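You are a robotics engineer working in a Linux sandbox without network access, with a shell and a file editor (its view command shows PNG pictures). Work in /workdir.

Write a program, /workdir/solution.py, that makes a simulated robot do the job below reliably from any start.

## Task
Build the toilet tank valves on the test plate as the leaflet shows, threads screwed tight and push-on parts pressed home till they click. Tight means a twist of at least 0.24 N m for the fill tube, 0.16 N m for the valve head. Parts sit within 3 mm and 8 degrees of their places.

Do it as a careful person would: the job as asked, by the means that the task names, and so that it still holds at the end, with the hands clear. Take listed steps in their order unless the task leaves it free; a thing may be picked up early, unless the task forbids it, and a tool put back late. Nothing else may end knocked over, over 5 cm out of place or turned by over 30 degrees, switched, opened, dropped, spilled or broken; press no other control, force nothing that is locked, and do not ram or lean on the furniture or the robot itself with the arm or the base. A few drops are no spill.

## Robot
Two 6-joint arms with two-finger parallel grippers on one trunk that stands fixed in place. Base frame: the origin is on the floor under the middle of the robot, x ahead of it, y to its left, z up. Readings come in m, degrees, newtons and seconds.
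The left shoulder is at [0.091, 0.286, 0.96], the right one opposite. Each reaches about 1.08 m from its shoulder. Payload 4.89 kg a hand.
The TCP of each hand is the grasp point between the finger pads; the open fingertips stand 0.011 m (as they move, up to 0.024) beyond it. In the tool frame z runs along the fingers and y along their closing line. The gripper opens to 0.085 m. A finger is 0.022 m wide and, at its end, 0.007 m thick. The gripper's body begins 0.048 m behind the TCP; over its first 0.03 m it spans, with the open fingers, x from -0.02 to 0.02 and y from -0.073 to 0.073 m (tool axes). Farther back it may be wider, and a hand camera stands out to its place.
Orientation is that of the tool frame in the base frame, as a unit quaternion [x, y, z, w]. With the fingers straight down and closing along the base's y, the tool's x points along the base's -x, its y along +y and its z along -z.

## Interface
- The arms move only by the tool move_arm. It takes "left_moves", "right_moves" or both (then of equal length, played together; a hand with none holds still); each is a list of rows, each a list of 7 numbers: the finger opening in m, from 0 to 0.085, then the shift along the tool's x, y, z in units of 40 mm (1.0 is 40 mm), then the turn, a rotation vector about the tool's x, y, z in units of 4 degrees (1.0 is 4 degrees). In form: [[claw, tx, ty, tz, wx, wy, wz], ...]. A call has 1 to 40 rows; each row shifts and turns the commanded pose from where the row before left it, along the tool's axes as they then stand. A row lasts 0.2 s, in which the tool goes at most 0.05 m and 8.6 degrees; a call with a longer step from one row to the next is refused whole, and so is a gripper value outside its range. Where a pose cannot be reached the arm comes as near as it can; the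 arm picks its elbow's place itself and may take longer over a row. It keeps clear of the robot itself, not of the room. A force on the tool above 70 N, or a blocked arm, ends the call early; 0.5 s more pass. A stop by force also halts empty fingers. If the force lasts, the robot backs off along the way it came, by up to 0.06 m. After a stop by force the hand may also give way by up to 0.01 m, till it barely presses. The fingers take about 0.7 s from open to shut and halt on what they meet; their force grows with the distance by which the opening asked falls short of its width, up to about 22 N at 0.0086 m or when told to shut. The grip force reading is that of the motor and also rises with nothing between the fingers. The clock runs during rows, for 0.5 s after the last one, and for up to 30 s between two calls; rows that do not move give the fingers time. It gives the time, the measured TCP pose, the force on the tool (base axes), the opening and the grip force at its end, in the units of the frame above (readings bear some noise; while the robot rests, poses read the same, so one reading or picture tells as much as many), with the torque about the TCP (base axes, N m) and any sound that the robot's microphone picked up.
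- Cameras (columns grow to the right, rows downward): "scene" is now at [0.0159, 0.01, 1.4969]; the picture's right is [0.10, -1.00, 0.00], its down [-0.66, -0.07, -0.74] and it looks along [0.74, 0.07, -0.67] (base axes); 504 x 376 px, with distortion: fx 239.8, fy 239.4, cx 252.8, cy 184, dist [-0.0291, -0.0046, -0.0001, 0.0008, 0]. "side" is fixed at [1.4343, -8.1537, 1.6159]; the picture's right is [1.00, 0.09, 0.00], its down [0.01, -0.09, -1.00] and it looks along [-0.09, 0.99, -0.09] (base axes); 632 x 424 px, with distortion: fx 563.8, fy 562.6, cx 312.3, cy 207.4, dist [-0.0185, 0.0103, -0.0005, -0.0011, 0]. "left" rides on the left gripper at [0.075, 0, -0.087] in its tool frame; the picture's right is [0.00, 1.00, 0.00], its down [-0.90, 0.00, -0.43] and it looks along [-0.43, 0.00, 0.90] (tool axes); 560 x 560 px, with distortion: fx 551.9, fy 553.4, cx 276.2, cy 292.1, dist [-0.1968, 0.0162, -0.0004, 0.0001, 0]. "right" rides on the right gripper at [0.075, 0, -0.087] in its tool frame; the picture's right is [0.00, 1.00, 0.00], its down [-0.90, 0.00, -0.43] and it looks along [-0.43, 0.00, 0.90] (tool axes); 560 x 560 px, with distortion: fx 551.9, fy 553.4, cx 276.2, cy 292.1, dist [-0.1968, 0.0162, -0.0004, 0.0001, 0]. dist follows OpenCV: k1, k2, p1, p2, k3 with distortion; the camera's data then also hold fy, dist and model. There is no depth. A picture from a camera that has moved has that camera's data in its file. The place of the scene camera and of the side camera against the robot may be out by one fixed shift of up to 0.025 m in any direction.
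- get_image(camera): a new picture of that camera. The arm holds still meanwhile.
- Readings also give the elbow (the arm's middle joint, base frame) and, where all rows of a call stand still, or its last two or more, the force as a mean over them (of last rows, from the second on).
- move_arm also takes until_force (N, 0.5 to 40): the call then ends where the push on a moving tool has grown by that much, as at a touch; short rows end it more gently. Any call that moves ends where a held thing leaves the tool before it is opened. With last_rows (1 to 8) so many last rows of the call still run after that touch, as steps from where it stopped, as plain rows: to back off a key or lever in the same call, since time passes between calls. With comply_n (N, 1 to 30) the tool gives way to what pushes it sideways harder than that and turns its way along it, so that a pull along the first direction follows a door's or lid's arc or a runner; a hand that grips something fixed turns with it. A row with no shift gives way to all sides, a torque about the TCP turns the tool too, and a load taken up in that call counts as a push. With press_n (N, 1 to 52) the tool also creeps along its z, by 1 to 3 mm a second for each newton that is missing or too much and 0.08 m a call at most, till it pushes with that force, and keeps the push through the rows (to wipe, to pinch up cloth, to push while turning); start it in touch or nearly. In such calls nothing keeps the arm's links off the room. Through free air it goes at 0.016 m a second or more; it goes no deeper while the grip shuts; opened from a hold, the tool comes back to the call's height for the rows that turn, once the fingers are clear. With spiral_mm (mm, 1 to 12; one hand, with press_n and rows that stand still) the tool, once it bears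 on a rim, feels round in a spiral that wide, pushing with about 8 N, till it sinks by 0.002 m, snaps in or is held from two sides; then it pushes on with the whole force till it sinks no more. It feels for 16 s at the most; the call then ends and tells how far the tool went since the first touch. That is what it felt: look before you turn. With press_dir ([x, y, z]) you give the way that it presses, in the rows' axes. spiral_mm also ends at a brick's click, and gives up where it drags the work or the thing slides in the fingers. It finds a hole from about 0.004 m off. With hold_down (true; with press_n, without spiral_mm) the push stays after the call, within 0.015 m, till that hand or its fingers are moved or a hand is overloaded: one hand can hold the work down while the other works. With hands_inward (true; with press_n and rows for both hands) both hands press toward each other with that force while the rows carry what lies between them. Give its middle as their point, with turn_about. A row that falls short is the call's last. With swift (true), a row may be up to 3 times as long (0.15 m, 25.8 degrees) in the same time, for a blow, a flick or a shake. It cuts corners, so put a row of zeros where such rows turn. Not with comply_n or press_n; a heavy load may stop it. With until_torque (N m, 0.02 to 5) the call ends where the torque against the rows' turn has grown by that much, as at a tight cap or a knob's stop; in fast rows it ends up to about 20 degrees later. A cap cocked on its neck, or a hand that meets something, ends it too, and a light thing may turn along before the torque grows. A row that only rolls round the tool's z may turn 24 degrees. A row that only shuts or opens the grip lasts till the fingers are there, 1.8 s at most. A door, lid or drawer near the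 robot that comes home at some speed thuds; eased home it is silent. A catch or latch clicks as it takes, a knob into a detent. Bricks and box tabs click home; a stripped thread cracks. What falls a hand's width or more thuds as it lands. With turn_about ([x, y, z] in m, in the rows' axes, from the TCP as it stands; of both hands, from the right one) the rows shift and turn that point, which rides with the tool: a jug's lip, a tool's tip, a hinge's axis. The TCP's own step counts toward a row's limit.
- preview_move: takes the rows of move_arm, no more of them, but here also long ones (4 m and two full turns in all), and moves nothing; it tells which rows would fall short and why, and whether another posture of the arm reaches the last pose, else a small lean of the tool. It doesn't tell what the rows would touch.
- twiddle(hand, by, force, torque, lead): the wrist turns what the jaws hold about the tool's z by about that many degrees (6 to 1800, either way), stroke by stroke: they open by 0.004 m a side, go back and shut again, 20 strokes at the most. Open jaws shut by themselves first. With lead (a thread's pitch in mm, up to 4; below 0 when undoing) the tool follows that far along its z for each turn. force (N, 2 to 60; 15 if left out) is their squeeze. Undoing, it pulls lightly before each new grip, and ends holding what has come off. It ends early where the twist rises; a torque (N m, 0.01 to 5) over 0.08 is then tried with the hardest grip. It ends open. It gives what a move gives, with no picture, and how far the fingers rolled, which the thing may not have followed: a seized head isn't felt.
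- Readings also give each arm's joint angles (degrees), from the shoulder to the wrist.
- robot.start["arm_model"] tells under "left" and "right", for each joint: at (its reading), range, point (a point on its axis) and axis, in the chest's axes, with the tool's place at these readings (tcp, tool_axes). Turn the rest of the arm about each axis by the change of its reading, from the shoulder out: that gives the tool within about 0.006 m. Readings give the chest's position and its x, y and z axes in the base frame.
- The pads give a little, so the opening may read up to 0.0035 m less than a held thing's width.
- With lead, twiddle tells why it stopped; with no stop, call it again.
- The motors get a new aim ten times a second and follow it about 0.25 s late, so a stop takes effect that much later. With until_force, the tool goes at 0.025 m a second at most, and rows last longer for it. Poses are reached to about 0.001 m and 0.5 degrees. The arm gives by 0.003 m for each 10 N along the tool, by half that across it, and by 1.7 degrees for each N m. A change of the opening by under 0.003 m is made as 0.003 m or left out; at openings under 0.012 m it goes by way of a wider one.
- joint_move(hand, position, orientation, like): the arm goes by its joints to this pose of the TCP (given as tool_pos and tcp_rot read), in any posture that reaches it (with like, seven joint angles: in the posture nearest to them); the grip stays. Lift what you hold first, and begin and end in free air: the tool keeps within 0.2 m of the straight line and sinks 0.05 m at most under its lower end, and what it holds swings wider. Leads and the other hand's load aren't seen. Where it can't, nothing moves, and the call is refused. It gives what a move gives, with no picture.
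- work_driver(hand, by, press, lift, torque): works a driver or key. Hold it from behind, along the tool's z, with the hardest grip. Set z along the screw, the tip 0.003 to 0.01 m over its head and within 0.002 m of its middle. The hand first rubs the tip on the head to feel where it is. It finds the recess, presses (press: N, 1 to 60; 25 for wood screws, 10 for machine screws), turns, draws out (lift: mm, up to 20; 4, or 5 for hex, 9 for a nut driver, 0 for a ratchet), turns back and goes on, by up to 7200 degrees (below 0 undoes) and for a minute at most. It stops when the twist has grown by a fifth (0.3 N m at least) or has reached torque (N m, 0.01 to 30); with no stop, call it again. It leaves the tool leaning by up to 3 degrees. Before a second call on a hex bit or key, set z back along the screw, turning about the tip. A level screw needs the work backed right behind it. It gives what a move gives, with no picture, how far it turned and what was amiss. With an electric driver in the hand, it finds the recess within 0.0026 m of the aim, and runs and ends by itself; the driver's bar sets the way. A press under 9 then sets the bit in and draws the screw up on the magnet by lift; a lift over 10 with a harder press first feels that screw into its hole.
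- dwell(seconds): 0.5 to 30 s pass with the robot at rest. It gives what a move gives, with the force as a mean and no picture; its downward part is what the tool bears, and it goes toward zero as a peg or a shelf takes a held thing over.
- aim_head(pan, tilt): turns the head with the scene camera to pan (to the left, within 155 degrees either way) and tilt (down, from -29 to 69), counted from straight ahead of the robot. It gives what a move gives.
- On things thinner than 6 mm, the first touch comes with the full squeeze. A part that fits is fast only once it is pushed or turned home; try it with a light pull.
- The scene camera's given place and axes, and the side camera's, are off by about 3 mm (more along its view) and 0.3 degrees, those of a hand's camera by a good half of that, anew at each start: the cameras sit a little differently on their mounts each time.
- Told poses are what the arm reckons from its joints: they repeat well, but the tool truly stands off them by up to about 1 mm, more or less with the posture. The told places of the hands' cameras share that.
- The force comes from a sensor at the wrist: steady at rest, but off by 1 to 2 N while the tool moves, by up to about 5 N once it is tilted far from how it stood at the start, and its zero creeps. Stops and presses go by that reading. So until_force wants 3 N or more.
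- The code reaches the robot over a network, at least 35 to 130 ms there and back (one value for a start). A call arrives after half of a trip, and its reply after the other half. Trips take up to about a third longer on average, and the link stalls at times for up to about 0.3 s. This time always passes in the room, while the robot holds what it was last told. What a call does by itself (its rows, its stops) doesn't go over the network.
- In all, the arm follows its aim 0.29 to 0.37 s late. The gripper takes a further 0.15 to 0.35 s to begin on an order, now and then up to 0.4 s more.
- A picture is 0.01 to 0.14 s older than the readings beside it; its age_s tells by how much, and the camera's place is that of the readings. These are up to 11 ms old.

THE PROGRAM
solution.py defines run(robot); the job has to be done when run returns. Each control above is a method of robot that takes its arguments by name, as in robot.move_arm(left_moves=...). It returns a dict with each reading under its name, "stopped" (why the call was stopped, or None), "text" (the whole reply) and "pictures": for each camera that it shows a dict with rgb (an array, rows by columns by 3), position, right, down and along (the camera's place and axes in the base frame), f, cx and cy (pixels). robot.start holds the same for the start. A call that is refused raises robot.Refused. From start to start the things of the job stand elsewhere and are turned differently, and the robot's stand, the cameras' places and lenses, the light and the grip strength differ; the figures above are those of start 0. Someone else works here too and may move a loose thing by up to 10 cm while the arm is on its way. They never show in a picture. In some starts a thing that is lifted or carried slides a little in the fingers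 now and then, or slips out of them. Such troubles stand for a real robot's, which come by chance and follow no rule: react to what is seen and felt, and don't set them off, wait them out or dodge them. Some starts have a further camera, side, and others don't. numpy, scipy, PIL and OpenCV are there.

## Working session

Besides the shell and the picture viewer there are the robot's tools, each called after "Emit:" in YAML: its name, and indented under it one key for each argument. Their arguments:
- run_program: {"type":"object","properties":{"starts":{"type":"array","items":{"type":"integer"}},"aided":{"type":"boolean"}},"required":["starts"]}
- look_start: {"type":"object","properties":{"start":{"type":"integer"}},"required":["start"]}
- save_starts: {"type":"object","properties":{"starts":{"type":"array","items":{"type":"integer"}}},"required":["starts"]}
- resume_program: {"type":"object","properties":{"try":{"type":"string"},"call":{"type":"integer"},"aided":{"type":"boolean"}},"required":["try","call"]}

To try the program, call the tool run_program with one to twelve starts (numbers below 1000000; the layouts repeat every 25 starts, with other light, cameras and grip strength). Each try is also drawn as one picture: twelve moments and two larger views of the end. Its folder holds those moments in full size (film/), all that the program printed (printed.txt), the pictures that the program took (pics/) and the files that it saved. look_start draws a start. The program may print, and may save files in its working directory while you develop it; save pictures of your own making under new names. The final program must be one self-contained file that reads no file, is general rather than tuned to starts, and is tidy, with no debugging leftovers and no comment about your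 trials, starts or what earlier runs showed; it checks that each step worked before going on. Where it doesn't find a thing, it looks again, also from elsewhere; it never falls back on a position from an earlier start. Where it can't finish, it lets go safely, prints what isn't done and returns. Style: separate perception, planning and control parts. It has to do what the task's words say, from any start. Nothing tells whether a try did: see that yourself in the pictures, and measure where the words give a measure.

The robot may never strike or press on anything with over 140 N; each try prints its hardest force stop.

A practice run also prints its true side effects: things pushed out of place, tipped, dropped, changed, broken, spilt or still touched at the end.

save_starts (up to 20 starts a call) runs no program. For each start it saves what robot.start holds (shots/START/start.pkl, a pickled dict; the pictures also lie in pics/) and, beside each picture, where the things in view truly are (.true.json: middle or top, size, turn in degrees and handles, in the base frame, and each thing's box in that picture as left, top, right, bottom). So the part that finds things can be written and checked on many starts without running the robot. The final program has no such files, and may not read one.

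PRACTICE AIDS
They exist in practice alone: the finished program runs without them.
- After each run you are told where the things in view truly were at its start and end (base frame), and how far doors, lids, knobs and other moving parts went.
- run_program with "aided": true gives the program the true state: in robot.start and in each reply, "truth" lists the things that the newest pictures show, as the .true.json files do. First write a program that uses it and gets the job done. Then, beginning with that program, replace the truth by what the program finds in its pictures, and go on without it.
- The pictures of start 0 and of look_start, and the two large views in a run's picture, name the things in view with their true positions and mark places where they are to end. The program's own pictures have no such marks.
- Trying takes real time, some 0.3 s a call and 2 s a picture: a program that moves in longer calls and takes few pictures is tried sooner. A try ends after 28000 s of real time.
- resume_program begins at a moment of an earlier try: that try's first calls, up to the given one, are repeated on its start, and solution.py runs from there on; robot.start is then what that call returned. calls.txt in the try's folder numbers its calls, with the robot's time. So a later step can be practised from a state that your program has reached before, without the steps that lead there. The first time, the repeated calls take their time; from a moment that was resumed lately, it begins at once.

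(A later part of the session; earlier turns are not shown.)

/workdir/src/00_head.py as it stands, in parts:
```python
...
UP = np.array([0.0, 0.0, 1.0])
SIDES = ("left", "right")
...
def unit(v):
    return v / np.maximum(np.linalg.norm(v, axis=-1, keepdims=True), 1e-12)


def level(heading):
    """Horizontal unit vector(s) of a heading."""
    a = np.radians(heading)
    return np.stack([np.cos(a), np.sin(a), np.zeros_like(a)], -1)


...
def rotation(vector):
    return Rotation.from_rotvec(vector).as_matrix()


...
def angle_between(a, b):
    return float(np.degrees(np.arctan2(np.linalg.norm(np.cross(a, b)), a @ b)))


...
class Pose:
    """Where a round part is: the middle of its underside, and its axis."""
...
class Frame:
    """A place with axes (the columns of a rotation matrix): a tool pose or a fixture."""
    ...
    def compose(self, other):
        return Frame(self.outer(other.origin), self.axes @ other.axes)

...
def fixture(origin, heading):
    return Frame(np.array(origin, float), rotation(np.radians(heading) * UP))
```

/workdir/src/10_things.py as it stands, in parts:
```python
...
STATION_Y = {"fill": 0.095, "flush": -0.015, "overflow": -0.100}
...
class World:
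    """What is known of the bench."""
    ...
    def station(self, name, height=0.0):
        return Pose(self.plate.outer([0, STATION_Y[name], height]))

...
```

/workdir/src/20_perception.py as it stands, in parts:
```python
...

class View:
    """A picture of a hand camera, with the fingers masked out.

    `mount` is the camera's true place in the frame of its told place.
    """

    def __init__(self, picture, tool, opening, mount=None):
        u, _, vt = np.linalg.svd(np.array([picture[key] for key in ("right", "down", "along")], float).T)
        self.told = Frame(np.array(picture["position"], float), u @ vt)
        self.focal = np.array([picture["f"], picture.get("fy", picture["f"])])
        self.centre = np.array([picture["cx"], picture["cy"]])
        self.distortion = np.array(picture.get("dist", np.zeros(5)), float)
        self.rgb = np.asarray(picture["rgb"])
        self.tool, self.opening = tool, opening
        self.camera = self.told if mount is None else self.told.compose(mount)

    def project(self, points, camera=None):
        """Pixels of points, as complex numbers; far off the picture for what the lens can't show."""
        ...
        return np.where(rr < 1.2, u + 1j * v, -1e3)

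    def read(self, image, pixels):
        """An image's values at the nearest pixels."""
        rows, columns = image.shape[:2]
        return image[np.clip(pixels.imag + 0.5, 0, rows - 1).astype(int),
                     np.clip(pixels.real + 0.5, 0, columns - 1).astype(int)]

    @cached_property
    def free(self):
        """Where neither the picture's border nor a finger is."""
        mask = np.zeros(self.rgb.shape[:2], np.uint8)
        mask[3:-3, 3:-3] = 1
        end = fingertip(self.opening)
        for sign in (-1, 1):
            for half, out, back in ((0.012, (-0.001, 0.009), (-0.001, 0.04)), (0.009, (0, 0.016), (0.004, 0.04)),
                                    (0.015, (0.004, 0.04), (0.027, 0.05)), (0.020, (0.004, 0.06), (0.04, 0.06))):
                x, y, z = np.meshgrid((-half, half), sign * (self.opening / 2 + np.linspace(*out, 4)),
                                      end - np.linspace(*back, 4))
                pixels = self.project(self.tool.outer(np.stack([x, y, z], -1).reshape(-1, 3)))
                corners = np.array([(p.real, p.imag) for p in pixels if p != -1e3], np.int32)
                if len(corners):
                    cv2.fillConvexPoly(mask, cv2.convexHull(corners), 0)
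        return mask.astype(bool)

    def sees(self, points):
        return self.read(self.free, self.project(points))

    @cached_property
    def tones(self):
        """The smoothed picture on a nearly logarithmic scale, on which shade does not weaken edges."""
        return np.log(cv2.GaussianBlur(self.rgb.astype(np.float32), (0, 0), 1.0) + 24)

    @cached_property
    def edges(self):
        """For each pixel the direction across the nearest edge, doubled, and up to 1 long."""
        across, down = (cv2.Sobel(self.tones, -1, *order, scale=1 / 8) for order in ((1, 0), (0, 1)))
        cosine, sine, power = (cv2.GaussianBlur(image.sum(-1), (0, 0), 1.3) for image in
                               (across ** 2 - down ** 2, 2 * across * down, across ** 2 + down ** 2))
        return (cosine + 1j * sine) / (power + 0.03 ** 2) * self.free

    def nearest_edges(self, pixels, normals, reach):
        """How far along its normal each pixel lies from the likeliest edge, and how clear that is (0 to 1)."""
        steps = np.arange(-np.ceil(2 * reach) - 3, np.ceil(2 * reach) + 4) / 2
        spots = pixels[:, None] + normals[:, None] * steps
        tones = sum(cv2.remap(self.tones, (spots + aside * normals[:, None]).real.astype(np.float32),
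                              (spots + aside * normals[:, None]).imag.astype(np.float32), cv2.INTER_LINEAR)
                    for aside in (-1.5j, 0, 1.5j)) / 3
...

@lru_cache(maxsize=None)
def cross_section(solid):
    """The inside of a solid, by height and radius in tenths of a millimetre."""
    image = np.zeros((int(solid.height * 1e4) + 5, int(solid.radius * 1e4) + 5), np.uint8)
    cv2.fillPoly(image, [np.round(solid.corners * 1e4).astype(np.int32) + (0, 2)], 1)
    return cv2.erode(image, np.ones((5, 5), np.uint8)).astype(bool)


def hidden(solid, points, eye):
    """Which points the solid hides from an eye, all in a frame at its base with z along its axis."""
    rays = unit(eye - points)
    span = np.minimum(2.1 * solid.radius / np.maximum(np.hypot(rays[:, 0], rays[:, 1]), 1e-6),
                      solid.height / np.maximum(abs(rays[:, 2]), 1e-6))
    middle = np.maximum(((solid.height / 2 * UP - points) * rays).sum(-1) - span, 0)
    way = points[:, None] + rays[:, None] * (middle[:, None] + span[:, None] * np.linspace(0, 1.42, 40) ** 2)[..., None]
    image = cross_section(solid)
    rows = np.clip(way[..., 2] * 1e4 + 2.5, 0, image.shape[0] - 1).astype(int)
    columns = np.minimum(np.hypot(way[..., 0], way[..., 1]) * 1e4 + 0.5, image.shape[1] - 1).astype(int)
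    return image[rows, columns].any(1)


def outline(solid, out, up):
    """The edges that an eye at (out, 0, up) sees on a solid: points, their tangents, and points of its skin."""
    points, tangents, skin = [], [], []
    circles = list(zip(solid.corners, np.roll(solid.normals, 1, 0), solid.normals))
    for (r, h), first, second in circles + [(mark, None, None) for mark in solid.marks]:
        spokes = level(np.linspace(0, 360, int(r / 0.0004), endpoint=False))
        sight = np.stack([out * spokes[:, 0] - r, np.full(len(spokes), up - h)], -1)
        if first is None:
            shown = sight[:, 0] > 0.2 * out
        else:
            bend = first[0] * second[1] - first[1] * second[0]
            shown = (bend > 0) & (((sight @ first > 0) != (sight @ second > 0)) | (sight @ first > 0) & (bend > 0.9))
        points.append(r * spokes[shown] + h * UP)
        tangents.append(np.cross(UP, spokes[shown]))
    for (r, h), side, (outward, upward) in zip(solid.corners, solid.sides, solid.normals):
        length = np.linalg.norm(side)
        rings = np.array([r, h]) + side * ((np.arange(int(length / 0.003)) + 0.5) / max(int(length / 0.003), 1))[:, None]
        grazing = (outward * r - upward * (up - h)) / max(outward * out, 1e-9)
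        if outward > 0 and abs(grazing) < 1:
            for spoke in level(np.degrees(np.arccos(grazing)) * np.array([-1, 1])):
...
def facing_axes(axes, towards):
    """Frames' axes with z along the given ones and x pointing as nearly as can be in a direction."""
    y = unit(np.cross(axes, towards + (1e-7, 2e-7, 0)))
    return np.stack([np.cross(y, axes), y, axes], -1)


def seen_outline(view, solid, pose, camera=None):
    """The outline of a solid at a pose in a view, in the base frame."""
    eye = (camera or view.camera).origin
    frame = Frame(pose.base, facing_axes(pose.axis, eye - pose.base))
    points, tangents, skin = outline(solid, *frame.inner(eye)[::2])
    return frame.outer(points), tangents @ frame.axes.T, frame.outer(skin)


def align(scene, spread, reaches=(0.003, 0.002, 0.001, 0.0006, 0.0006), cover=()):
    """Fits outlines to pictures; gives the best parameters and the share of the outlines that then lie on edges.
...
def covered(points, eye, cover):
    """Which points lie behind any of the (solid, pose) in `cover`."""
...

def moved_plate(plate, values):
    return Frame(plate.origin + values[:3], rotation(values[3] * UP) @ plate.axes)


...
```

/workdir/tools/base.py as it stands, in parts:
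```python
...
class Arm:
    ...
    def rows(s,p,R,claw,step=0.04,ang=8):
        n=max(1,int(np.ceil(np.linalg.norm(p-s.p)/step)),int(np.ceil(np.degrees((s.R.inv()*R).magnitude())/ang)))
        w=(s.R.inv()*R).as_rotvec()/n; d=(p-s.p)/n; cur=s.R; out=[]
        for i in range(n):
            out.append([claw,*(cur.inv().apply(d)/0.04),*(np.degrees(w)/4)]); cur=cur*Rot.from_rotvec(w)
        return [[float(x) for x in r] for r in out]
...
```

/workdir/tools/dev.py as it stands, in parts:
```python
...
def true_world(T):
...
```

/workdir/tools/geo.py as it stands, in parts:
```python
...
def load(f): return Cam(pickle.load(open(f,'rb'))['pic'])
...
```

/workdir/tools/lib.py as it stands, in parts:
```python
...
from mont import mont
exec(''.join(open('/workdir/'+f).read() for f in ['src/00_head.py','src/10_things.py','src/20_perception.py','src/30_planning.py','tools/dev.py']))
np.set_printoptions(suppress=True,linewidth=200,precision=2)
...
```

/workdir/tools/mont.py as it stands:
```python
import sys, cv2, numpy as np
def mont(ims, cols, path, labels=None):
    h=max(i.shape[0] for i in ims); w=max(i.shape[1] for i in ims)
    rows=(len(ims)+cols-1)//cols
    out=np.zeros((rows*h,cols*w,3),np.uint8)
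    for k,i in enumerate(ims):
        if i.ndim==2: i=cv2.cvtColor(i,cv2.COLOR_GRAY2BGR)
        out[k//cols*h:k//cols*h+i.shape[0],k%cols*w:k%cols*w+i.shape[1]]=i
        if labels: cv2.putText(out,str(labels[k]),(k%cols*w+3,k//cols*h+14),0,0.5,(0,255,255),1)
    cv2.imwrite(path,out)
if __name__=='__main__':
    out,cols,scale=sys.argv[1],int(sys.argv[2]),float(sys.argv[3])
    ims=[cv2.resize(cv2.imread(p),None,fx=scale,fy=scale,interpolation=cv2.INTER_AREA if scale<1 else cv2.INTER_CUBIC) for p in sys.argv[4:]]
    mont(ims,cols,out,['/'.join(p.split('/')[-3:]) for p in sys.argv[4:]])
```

```bash
cd /workdir; python - <<'E'
s=open('src/20_perception.py').read()
s=s.replace('''class View:''','''# Ranges of hue (degrees), saturation and brightness; the last says whether the bench's teal is ruled out.
COLOURS = {"red": ((-10, 12), (0.45, 1), (0.10, 1), False),
           "orange": ((16, 50), (0.45, 1), (0.12, 1), False),
           "yellow": ((40, 64), (0.35, 1), (0.12, 1), False),
           "green": ((100, 135), (0.40, 1), (0.06, 1), False),
           "blue": ((208, 232), (0.35, 1), (0.08, 1), False),
           "cream": ((25, 75), (0.10, 0.50), (0.25, 1), False),
           "white": ((-180, 180), (0, 0.22), (0.42, 1), True),
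           "grey": ((-180, 180), (0, 0.30), (0.12, 0.90), True),
           "black": ((-180, 180), (0, 1), (0, 0.55), True),
           "not teal": ((-180, 180), (0, 1), (0, 1), True)}
SEEN = 0.42                 # a part counts as seen from this score on


@dataclass
class Sighting:
    pose: Pose
    score: float


class View:''')
s=s.replace('''        self.tool, self.opening = tool, opening
        self.camera = self.told if mount is None else self.told.compose(mount)
''','''        self.picture, self.tool, self.opening, self.mount = picture, tool, opening, mount
        self.camera = self.told if mount is None else self.told.compose(mount)
        self._reduced, self._tints = {}, {}

    def reduced(self, distance):
        """This view with pixels of about a millimetre at a distance."""
        steps = max(round(2 * np.log2(0.0009 * self.focal[0] / distance)), 0)
        if steps and steps not in self._reduced:
            rgb = cv2.resize(self.rgb, None, fx=0.5 ** (steps / 2), fy=0.5 ** (steps / 2), interpolation=cv2.INTER_AREA)
            (f, fy), (cx, cy) = self.focal * 0.5 ** (steps / 2), (self.centre + 0.5) * 0.5 ** (steps / 2) - 0.5
            self._reduced[steps] = View(dict(self.picture, rgb=rgb, f=f, fy=fy, cx=cx, cy=cy),
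                                        self.tool, self.opening, self.mount)
        return self._reduced.get(steps, self)
''')
s=s.replace('''    @cached_property
    def tones(self):''','''    @cached_property
    def rays(self):
        """Lines of sight through every third free pixel."""
        pixels = 3.0 * np.argwhere(self.free[::3, ::3])[:, None, ::-1]
        lens = np.array([[self.focal[0], 0, self.centre[0]], [0, self.focal[1], self.centre[1]], [0, 0, 1]])
        flat = cv2.undistortPoints(pixels, lens, self.distortion)[:, 0]
        return unit(np.pad(flat, ((0, 0), (0, 1)), constant_values=1) @ self.camera.axes.T)

    def ground(self, height):
        """The points at a height that the rays meet."""
        rays = self.rays[self.rays[:, 2] < -0.3]
        return self.camera.origin + rays * (height - self.camera.origin[2]) / rays[:, 2:]

    def tint(self, colour):
        """For each pixel, how well it matches a colour (0 to 1)."""
        if colour not in self._tints:
            rgb = cv2.blur(self.rgb.astype(np.float32), (3, 3)) / 255
            hue, saturation, brightness = cv2.split(cv2.cvtColor(rgb, cv2.COLOR_RGB2HSV))
            hues, saturations, brightnesses, not_teal = COLOURS[colour]
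            hue = (hue - np.mean(hues) + 180) % 360 + np.mean(hues) - 180
            match = np.float32(1)
            for image, (low, high), fade in ((hue, hues, 10), (saturation, saturations, 0.15),
                                             (brightness, brightnesses, 0.15)):
                match = match * np.clip(1 + np.minimum(image - low, high - image) / fade, 0, 1)
            if not_teal:
                teal = (rgb[..., 1] - rgb[..., 0]) / (rgb[..., 1] + 0.06)
                match = match * np.clip((0.17 - teal) / 0.08, 0, 1)
            self._tints[colour] = match * self.free
        return self._tints[colour]

    @cached_property
    def tones(self):''')
a=s.index('def moved_plate')
s=s[:a]+'''@lru_cache(maxsize=None)
def template(solid, angle, distance):
    """The outline of a solid from a rounded angle off its axis (tens of degrees) and distance (log scale)."""
    angle, distance = np.radians(np.clip(10 * angle, 3, 177)), np.exp(distance / 2)
    return outline(solid, distance * np.sin(angle), solid.height / 2 + distance * np.cos(angle))


def rate(view, solid, colour, middles, axes, edge_count, skin_count):
    """Rough scores for many poses of a solid at once, from that many points of its edges and of its skin."""
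    def some(rows, count):
        return rows[((np.arange(count) + 0.5) * len(rows) / count).astype(int)]

    sights = view.camera.origin - middles
    frames, distances = facing_axes(axes, sights), np.linalg.norm(sights, axis=1)
    angles = np.degrees(np.arccos(np.clip((sights * axes).sum(1) / distances, -1, 1)))
    keys = np.round(angles / 10) + 1j * np.round(2 * np.log(distances))
    scores = np.ones(len(middles))
    for key in np.unique(keys):
        points, tangents, skin = template(solid, key.real, key.imag)
        like = keys == key

        def pixels(local):
            return view.project(middles[like, None] + (local - solid.height / 2 * UP) @ frames[like].swapaxes(1, 2))

        if edge_count:
            at = pixels(some(points, edge_count))
            along = pixels(some(points + 1e-4 * tangents, edge_count)) - at
            scores[like] *= -(view.read(view.edges, at) * np.conj(along) / (along + 1e-12)).real.mean(1)
        if colour is not None and len(skin):
            scores[like] *= view.read(view.tint(colour), pixels(some(skin, skin_count))).mean(1)
    return scores


def likeliest(view, solid, colour, middles, axes, count):
    """The best few of many poses, each well apart from the others; the field is narrowed in rounds."""
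    for edge_count, skin_count, keep in ((0, 3, 1.0), (8, 3, 3000), (60, 20, 3000)):
        scores = np.concatenate([rate(view, solid, colour, middles[i:i + 50000], axes[i:i + 50000], edge_count,
                                      skin_count) for i in range(0, len(middles) + 1, 50000)])
        order = np.argsort(-scores)[:keep] if edge_count else np.flatnonzero(scores > 0.4)
        middles, axes, scores = middles[order], axes[order], scores[order]
    found = []
    while len(found) < count and len(scores) and scores[0] > 0.12:
        found.append(Sighting(Pose(middles[0] - solid.height / 2 * axes[0], axes[0]), scores[0]))
        apart = (np.linalg.norm(middles - middles[0], axis=1) > 0.012) | (axes @ axes[0] < 0.9)
        middles, axes, scores = middles[apart], axes[apart], scores[apart]
    return found


def stance(solid, way):
    """How high a solid's middle is over what it rests on, and the ways its axis may then point."""
    if way != "lying":
        return solid.height / 2, np.array([UP if way == "upright" else -UP])
    droops = np.radians(np.arange(-8, 8, 0.25))
    heights = ((solid.corners - (0, solid.height / 2)) @ [np.cos(droops), np.sin(droops)]).max(0)
    droop = droops[heights.argmin()]
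    return heights.min(), level(np.arange(0.0, 360, 4)) * np.cos(droop) - UP * np.sin(droop)


def refine(part, pose, views, cover=(), slack=0.001):
    """A resting part's pose, fitted to views, with its score; `slack` is how far it may be off its level."""
    middle, lying = pose.at(part.height / 2), abs(pose.axis[2]) < 0.7

    def posed(values):
        axis = rotation(values[3] * UP + values[4] * np.cross(UP, pose.axis)) @ pose.axis if lying else pose.axis
        return Pose(middle + values[:3] - part.height / 2 * axis, axis)

    spread = (0.005, 0.005, max(slack, 0.003), 0.1, 0.05) if lying else (0.005, 0.005, slack)
    values, support = align(lambda values: [(view, view.camera, part.solid, posed(values)) for view in views],
                            spread, cover=cover)
    return Sighting(posed(values), support * coloured(part, posed(values), views, cover))


def coloured(part, pose, views, cover=()):
    """The share of a part's skin that has its colour in views; small if little of it is in sight."""
    matches, total = [], 0
    for view in views:
        skin = seen_outline(view, part.solid, pose)[2]
        shown = skin[view.sees(skin) & ~covered(skin, view.camera.origin, cover)]
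        matches.append(view.read(view.tint(part.colour), view.project(shown)))
        total = max(total, len(skin))
    matches = np.concatenate(matches)
    return min(matches.sum() / max(0.8 * len(matches), 0.4 * total, 1), 1.0)


def sightings(part, view, floor, way, inside, count=2):
    """The likeliest poses of a part that rests at a level in a way; `inside` tells which places may be."""
    height, axes = stance(part.solid, way)
    view_from = (view.camera.origin[2] - floor - height) / max(-view.camera.axes[2, 2], 0.5)
    small = view.reduced(view_from)
    middles = small.ground(floor + height)
    middles = middles[inside(middles)]
    if way == "lying" and part.height > 2 * part.radius:
        middles = middles[small.read(small.tint(part.colour), small.project(middles)) > 0.5]
    rough = likeliest(small, part.solid, part.colour, np.repeat(middles, len(axes), 0),
                      np.tile(axes, (len(middles), 1)), count)
    return [refine(part, sighting.pose, [view]) for sighting in rough]


def find_plate(view):
    """The plate's frame and its score: first its big round seat, at any height, then the other stations."""
    seat, best = STATION_SOLID["flush"], (None, 0.0)
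    rough = []
    for depth in 0.18 * 1.08 ** np.arange(18):
        small = view.reduced(depth)
        middles = small.ground(view.camera.origin[2] - depth)
        rough += likeliest(small, seat, None, middles, np.tile(UP, (len(middles), 1)), 2)
    for sighting in sorted(rough, key=lambda sighting: -sighting.score)[:5]:
        values, _ = align(lambda values: [(view, view.camera, seat, Pose(sighting.pose.base + values))], [0.02] * 3)
        centre, headings = sighting.pose.base + values, np.arange(0.0, 360, 1.5)
        scores = sum(rate(view.reduced(0.25), solid, None,
                          centre + solid.height / 2 * UP + level(headings + 90) * (STATION_Y[name] - STATION_Y["flush"]),
                          np.tile(UP, (len(headings), 1)), 50, 0) for name, solid in STATION_SOLID.items())
        heading = headings[scores.argmax()]
        plate = fixture(centre - STATION_Y["flush"] * level(heading + 90), heading)
        values, _ = align(lambda values: stations_in([view], moved_plate(plate, values)), [0.01] * 3 + [0.05])
        plate = moved_plate(plate, values)
        supports = sorted(align(lambda _: [item], [1e-6], (0.001,))[1] for item in stations_in([view], plate))
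        best = max(best, (plate, supports[1]), key=lambda choice: choice[1])
    return best


def moved_plate(plate, values):
    return Frame(plate.origin + values[:3], rotation(values[3] * UP) @ plate.axes)


def stations_in(views, plate, mount=None):
    return [(view, view.camera if mount is None else view.told.compose(mount), solid, World(plate).station(name))
            for view in views for name, solid in STATION_SOLID.items()]


def calibrate(views, plate):
    """From one camera's views of the bare plate: the plate's frame, that camera's mount, and how well they fit."""
    def mount(values):
        return Frame(values[4:7], rotation(values[7:]))

    values, support = align(lambda values: stations_in(views, moved_plate(plate, values), mount(values)),
                            [0.005] * 3 + [0.03] + [0.002] * 3 + [0.004] * 3,
                            (0.006, 0.004, 0.003, 0.002, 0.001, 0.0006, 0.0006))
    return moved_plate(plate, values), mount(values), support


'''
open('src/20_perception.py','w').write(s)
E
cat >> tools/lib.py <<'E'
def start_views(s):
    st=pickle.load(open('/workdir/shots/%d/start.pkl'%s,'rb'))
    return {k:View(st['pictures'][k],Frame(np.array(st[k+'_tool_pos'],float),Rotation.from_quat(st[k+'_tcp_rot']).as_matrix()),st[k+'_width']) for k in SIDES}
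def start_truth(s):
    T={}
    for f in glob.glob(f'/workdir/shots/{s}/pics/*.true.json'):
        for t in json.load(open(f))['things']: T[t['name']]=t
    return T
E
cat > tools/t4.py <<'E'
from lib import *
for s in map(int,sys.argv[1:]):
    pl=true_world(start_truth(s)).plate; out=''; t0=time.time()
    for k,v in start_views(s).items():
        p,sc=find_plate(v)
        out+=' | %s %.2f'%(k[0],sc)+('' if p is None else ' %s %.0f'%(((p.origin-pl.origin)*1e3).round(),angle_between(p.axes[:,0],pl.axes[:,0])))
    print(s,out,'%.1fs'%(time.time()-t0))
E
export OMP_NUM_THREADS=1 OPENBLAS_NUM_THREADS=1; python tools/t4.py $(seq 0 12) > tmp/o1 2>&1 & python tools/t4.py $(seq 13 24) > tmp/o2 2>&1; wait; cat tmp/o1 tmp/o2
```

```text
0  | l 0.09 [-42. 450. -87.] 5 | r 0.52 [-10.  -3.   5.] 3 3.8s
1  | l 0.41 [   4.  329. -102.] 178 | r 0.85 [-1. -0.  1.] 0 2.9s
2  | l 0.40 [ -48.  278. -171.] 1 | r 0.76 [-2.  2. -1.] 0 4.0s
3  | l 0.76 [ 4. -3. -8.] 1 | r 0.33 [-108. -407.   54.] 95 2.8s
4  | l 0.08 [ 104.  517. -241.] 43 | r 0.66 [-8. -1.  3.] 3 2.6s
5  | l 0.32 [ 206.  214. -223.] 72 | r 0.83 [-1. -1.  3.] 0 2.7s
6  | l 0.42 [  -2.   -5. -268.] 93 | r 0.23 [ 254.  -11. -324.] 178 2.7s
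7  | l 0.27 [ -89.  398. -171.] 166 | r 0.82 [ 1. -0.  1.] 0 2.6s
8  | l 0.37 [  84.  286. -193.] 106 | r 0.31 [-14.  -2.   9.] 2 2.8s
9  | l 0.47 [ -72.  230. -159.] 5 | r 0.49 [  2.   0. -12.] 2 3.1s
10  | l 0.32 [ 192.  221. -252.] 10 | r 0.82 [ 1.  1. -3.] 0 2.5s
11  | l 0.19 [ 156.  383. -222.] 82 | r 0.61 [ 5. -1. -4.] 0 2.4s
12  | l 0.44 [ -29.  431. -168.] 169 | r 0.80 [ 1.  0. -2.] 0 2.7s
13  | l 0.26 [  11.  157. -190.] 133 | r 0.25 [ 203.  -63. -280.] 146 3.2s
14  | l 0.05 [ 133.  431. -229.] 31 | r 0.05 [-135. -259.  -24.] 73 2.9s
15  | l 0.27 [  -3.  331. -137.] 123 | r 0.66 [ 4.  1. -5.] 0 2.9s
16  | l 0.22 [ -89.  527. -173.] 64 | r 0.72 [-1. -2. -1.] 0 2.6s
17  | l 0.22 [ -81.  155. -194.] 1 | r 0.52 [-10.  -2.   3.] 2 2.8s
18  | l 0.33 [  59.  227. -219.] 96 | r 0.83 [ 0.  2. -2.] 0 3.0s
19  | l 0.11 [ -79.  413. -110.] 49 | r 0.49 [ 1. -0. -8.] 3 2.6s
20  | l 0.43 [  66.  469. -161.] 128 | r 0.29 [ 176.  -13. -232.] 64 2.6s
21  | l 0.23 [-119.  315.  -92.] 70 | r 0.37 [ 8.  2. -6.] 3 2.7s
22  | l 0.25 [ -40.  294. -167.] 23 | r 0.23 [  31. -224.   22.] 40 2.6s
23  | l 0.32 [  44.  283. -337.] 33 | r 0.43 [  10. -244.   -6.] 29 2.6s
24  | l 0.35 [ 229.  527. -370.] 65 | r 0.61 [  6.   1. -21.] 3 2.7s
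```

```bash
cd /workdir && ls && ls src tools && wc -l src/* && cat src/00_head.py src/10_things.py
```

```text
pics
runs
shots
solution.py
src
start0
tmp
tools
src:
00_head.py
10_things.py
20_perception.py
30_planning.py
40_control.py

tools:
aided1.py
aided2.py
base.py
cal.py
col.py
collect.py
dev.py
exp.py
fl.py
geo.py
lib.py
mont.py
pick.py
plantest.py
prof.py
setsolid.py
t1.py
t2.py
t3.py
t4.py
   96 src/00_head.py
  136 src/10_things.py
  408 src/20_perception.py
  453 src/30_planning.py
   94 src/40_control.py
 1187 total
"""Builds the toilet tank valves on the test plate, in the order of the leaflet.

The file has five parts: the things (sizes of the parts and fixtures), perception
(finding them in the hand cameras' pictures), planning (grasps and paths), control
(moves and skills of a hand) and the job itself.
Lengths are in m, angles in degrees, places in the robot's base frame.
"""
from dataclasses import dataclass, field
from functools import cached_property, lru_cache

import cv2
import numpy as np
from scipy.spatial.transform import Rotation

UP = np.array([0.0, 0.0, 1.0])
SIDES = ("left", "right")


class Trouble(Exception):
    """A step did not go as planned; the message says how."""


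def unit(v):
    return v / np.maximum(np.linalg.norm(v, axis=-1, keepdims=True), 1e-12)


def level(heading):
    """Horizontal unit vector(s) of a heading."""
    a = np.radians(heading)
    return np.stack([np.cos(a), np.sin(a), np.zeros_like(a)], -1)


def heading_of(v):
    return np.degrees(np.arctan2(v[..., 1], v[..., 0]))


def rotation(vector):
    return Rotation.from_rotvec(vector).as_matrix()


def turn_between(a, b):
    """The smallest rotation that takes direction a to direction b."""
    normal = np.cross(a, b)
    return rotation(unit(normal) * np.arctan2(np.linalg.norm(normal), a @ b))


def angle_between(a, b):
    return float(np.degrees(np.arctan2(np.linalg.norm(np.cross(a, b)), a @ b)))


@dataclass
class Pose:
    """Where a round part is: the middle of its underside, and its axis."""
    base: np.ndarray
    axis: np.ndarray = field(default_factory=UP.copy)

    @property
    def upright(self):
        return self.axis[2] > 0.9

    def at(self, height):
        return self.base + height * self.axis

    def raised(self, by):
        return Pose(self.base + by * UP, self.axis)


@dataclass
class Frame:
    """A place with axes (the columns of a rotation matrix): a tool pose or a fixture."""
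    origin: np.ndarray
    axes: np.ndarray

    def outer(self, points):
        return self.origin + np.asarray(points) @ self.axes.T

    def inner(self, points):
        return (np.asarray(points) - self.origin) @ self.axes

    def carry(self, pose):
        return Pose(self.outer(pose.base), self.axes @ pose.axis)

    def relate(self, pose):
        return Pose(self.inner(pose.base), pose.axis @ self.axes)

    def compose(self, other):
        return Frame(self.outer(other.origin), self.axes @ other.axes)

    def shifted(self, by):
        return Frame(self.origin + by, self.axes)


def fixture(origin, heading):
    return Frame(np.array(origin, float), rotation(np.radians(heading) * UP))


# ======================================================================================
# The things
# ======================================================================================

class Solid:
    """A body of revolution: the corners (radius, height, in mm) of half its cross-section.

    They run from the underside outwards, up the outside and back over the top.
    `marks` are further circles that show on it.
    """

    def __init__(self, *corners, marks=()):
        self.corners = np.array(corners, float) / 1000
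        self.marks = np.array(marks, float).reshape(-1, 2) / 1000
        self.radius, self.height = self.corners.max(0)
        self.sides = np.roll(self.corners, -1, 0) - self.corners
        self.normals = unit(self.sides[:, ::-1] * (1, -1))
        self.sections = [(max(r, r + dr), h, h + dh) for (r, h), (dr, dh) in zip(self.corners, self.sides) if dh > 0]


@dataclass(frozen=True, eq=False)
class Part:
    """A round part, and how it is fitted. Heights of the fit count from the plate's top."""
    name: str
    colour: str
    solid: Solid
    width: float            # diameter where the fingers take it
    band: tuple             # heights between which they take it
    station: str
    entry: float            # height of its underside where it first meets its seat
    home: float             # height of its underside when it is fitted
    sunk: float = 0.0       # how much of it is then out of the fingers' reach
    soft: bool = False
    clicks: bool = False    # it is pushed on till it clicks
    twist: float = 0.0      # torque (N m) to screw it tight with; 0 if it has no thread

    @property
    def height(self):
        return self.solid.height

    @property
    def radius(self):
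        return self.solid.radius


GASKET = Part("shank gasket", "black",
              Solid((11.8, 0), (21, 0), (21, 7), (19.3, 9.3), (11.8, 9.3)),
              0.041, (0, 0.010), "fill", 0.030, 0.0, soft=True)
FILL_TUBE = Part("fill tube", "grey",
                 Solid((11, 0), (17.5, 0), (17.5, 12), (13.5, 12), (13.5, 122), (11, 122), (11, 135), (7, 135),
                       (7, 20), (11, 20)),
                 0.027, (0.075, 0.100), "fill", 0.030, 0.010, twist=0.32)
FLOAT = Part("float cup", "blue",
             Solid((14.1, 0), (27, 0), (28.9, 2), (28.9, 42.6), (26, 48), (14.1, 48)),
             0.056, (0.030, 0.036), "fill", 0.145, 0.022)
HEAD = Part("valve head", "white",
            Solid((11, 0), (22.6, 0), (22.6, 13.6), (19.3, 15), (19.3, 22.5), (18, 23.6), (13, 23.6), (13, 21), (0, 21),
                  (0, 12), (11, 12)),
            0.044, (0.001, 0.016), "fill", 0.145, 0.133, twist=0.21)
VALVE_SEAL = Part("valve seal", "green",
                  Solid((0, 0), (12, 0), (12, 10.5), (10.5, 12), (0, 12)),
                  0.024, (0, 0.012), "fill", 0.159, 0.155, sunk=0.002, soft=True)
CAP = Part("valve cap", "orange",
           Solid((20, 0), (23.8, 0), (23.8, 16.5), (19, 21), (10, 23), (0, 23), (0, 18), (20, 18)),
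           0.046, (0.001, 0.018), "fill", 0.167, 0.150, clicks=True)
FLUSH_SEAL = Part("flush seal", "red",
                  Solid((18.7, 0), (30, 0), (30, 8.5), (18.7, 8.5)),
                  0.058, (0, 0.010), "flush", 0.020, 0.006, sunk=0.0015, soft=True)
POST = Part("guide post", "black",
            Solid((5, 0), (11.5, 0), (11.5, 8.4), (6.6, 17), (6.6, 113.4), (4.4, 113.4), (4.4, 124.5), (0, 124.5), (0, 12),
                  (5, 12)),
            0.014, (0.075, 0.095), "flush", 0.020, 0.006, clicks=True)
CANISTER = Part("flush canister", "white",
                Solid((7.5, 0), (27, 0), (28.2, 1), (28.2, 83), (26, 85.2), (7.5, 85.2), marks=((28.4, 55.5), (28.4, 61))),
                0.055, (0.060, 0.070), "flush", 0.131, 0.016)
KNOB = Part("stop knob", "yellow",
            Solid((5, 0), (14.2, 0), (14.2, 12.8), (11.6, 16.4), (5, 18), (0, 18), (0, 12), (5, 12)),
            0.028, (0.001, 0.014), "flush", 0.131, 0.119, clicks=True)
OVERFLOW = Part("overflow tube", "cream",
                Solid((11.3, 0), (13.7, 0), (13.7, 120), (11.3, 120)),
                0.027, (0.085, 0.105), "overflow", 0.022, 0.006, clicks=True)
LEAFLET_ORDER = (GASKET, FILL_TUBE, FLOAT, HEAD, VALVE_SEAL, CAP, FLUSH_SEAL, POST, CANISTER, KNOB, OVERFLOW)

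# The plate's frame lies in the middle of its top; x points away from its labels, y towards "fill".
PLATE_HALF = (0.053, 0.143)
PLATE_HEIGHT = 0.026
FLANGE_HALF = (0.038, 0.162)
STATION_Y = {"fill": 0.095, "flush": -0.015, "overflow": -0.100}
STATION_SOLID = {"fill": Solid((0, 0), (10.9, 0), (10.9, 27.7), (0, 27.7)),
                 "flush": Solid((0, 0), (35.8, 0), (35.8, 8), (30.7, 8), (30.7, 6), (4.3, 6), (4.3, 18.8), (0, 18.8)),
                 "overflow": Solid((0, 0), (17.7, 0), (17.7, 5), (10.2, 5), (10.2, 19.6), (0, 19.6))}
# The bench that the plate is screwed to, in the plate's frame, and how far an arm may go beside it.
BENCH_X = (-0.25, 0.52)
BENCH_Y = (-0.65, 0.65)
WALL_Y = 0.715
# The rack's frame lies under the guide post, on the bench; its pegs stand along y.
RACK_HALF = (0.030, 0.105)
RACK_HEIGHT = 0.008
PEG_Y = (-0.070, 0.0, 0.070)
PEG = Solid((0, 0), (11, 0), (11, 10), (0, 10))
# The leaflet's frame lies in the middle of its lower edge; it leans back along x.
LEAFLET_SIZE = (0.370, 0.290)
LEAFLET_LEAN = 23.0
# The hand, in the tool's frame.
PAD_HALF = 0.011            # half the width of a finger
CAMERA_AT = np.array([0.075, 0.0, -0.087])
CAMERA_PITCH = 25.5         # the hand camera looks this much towards the fingers
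WIDEST = 0.085


def fingertip(opening):
    """How far the fingertips stand beyond the TCP; they swing on an arc as they open."""
    return np.sqrt(0.057 ** 2 - (opening / 2 - 0.0055) ** 2) - 0.0326


@dataclass
class World:
    """What is known of the bench."""
    plate: Frame
    rack: Frame = None
    leaflet: Frame = None
    poses: dict = field(default_factory=dict)       # part -> Pose, for all that are not in a hand
    fitted: list = field(default_factory=list)
    surveyed: bool = False

    @property
    def bench_z(self):
        return self.plate.origin[2] - PLATE_HEIGHT

    def station(self, name, height=0.0):
        return Pose(self.plate.outer([0, STATION_Y[name], height]))

    def place_of(self, part):
        return self.station(part.station, part.home)
```

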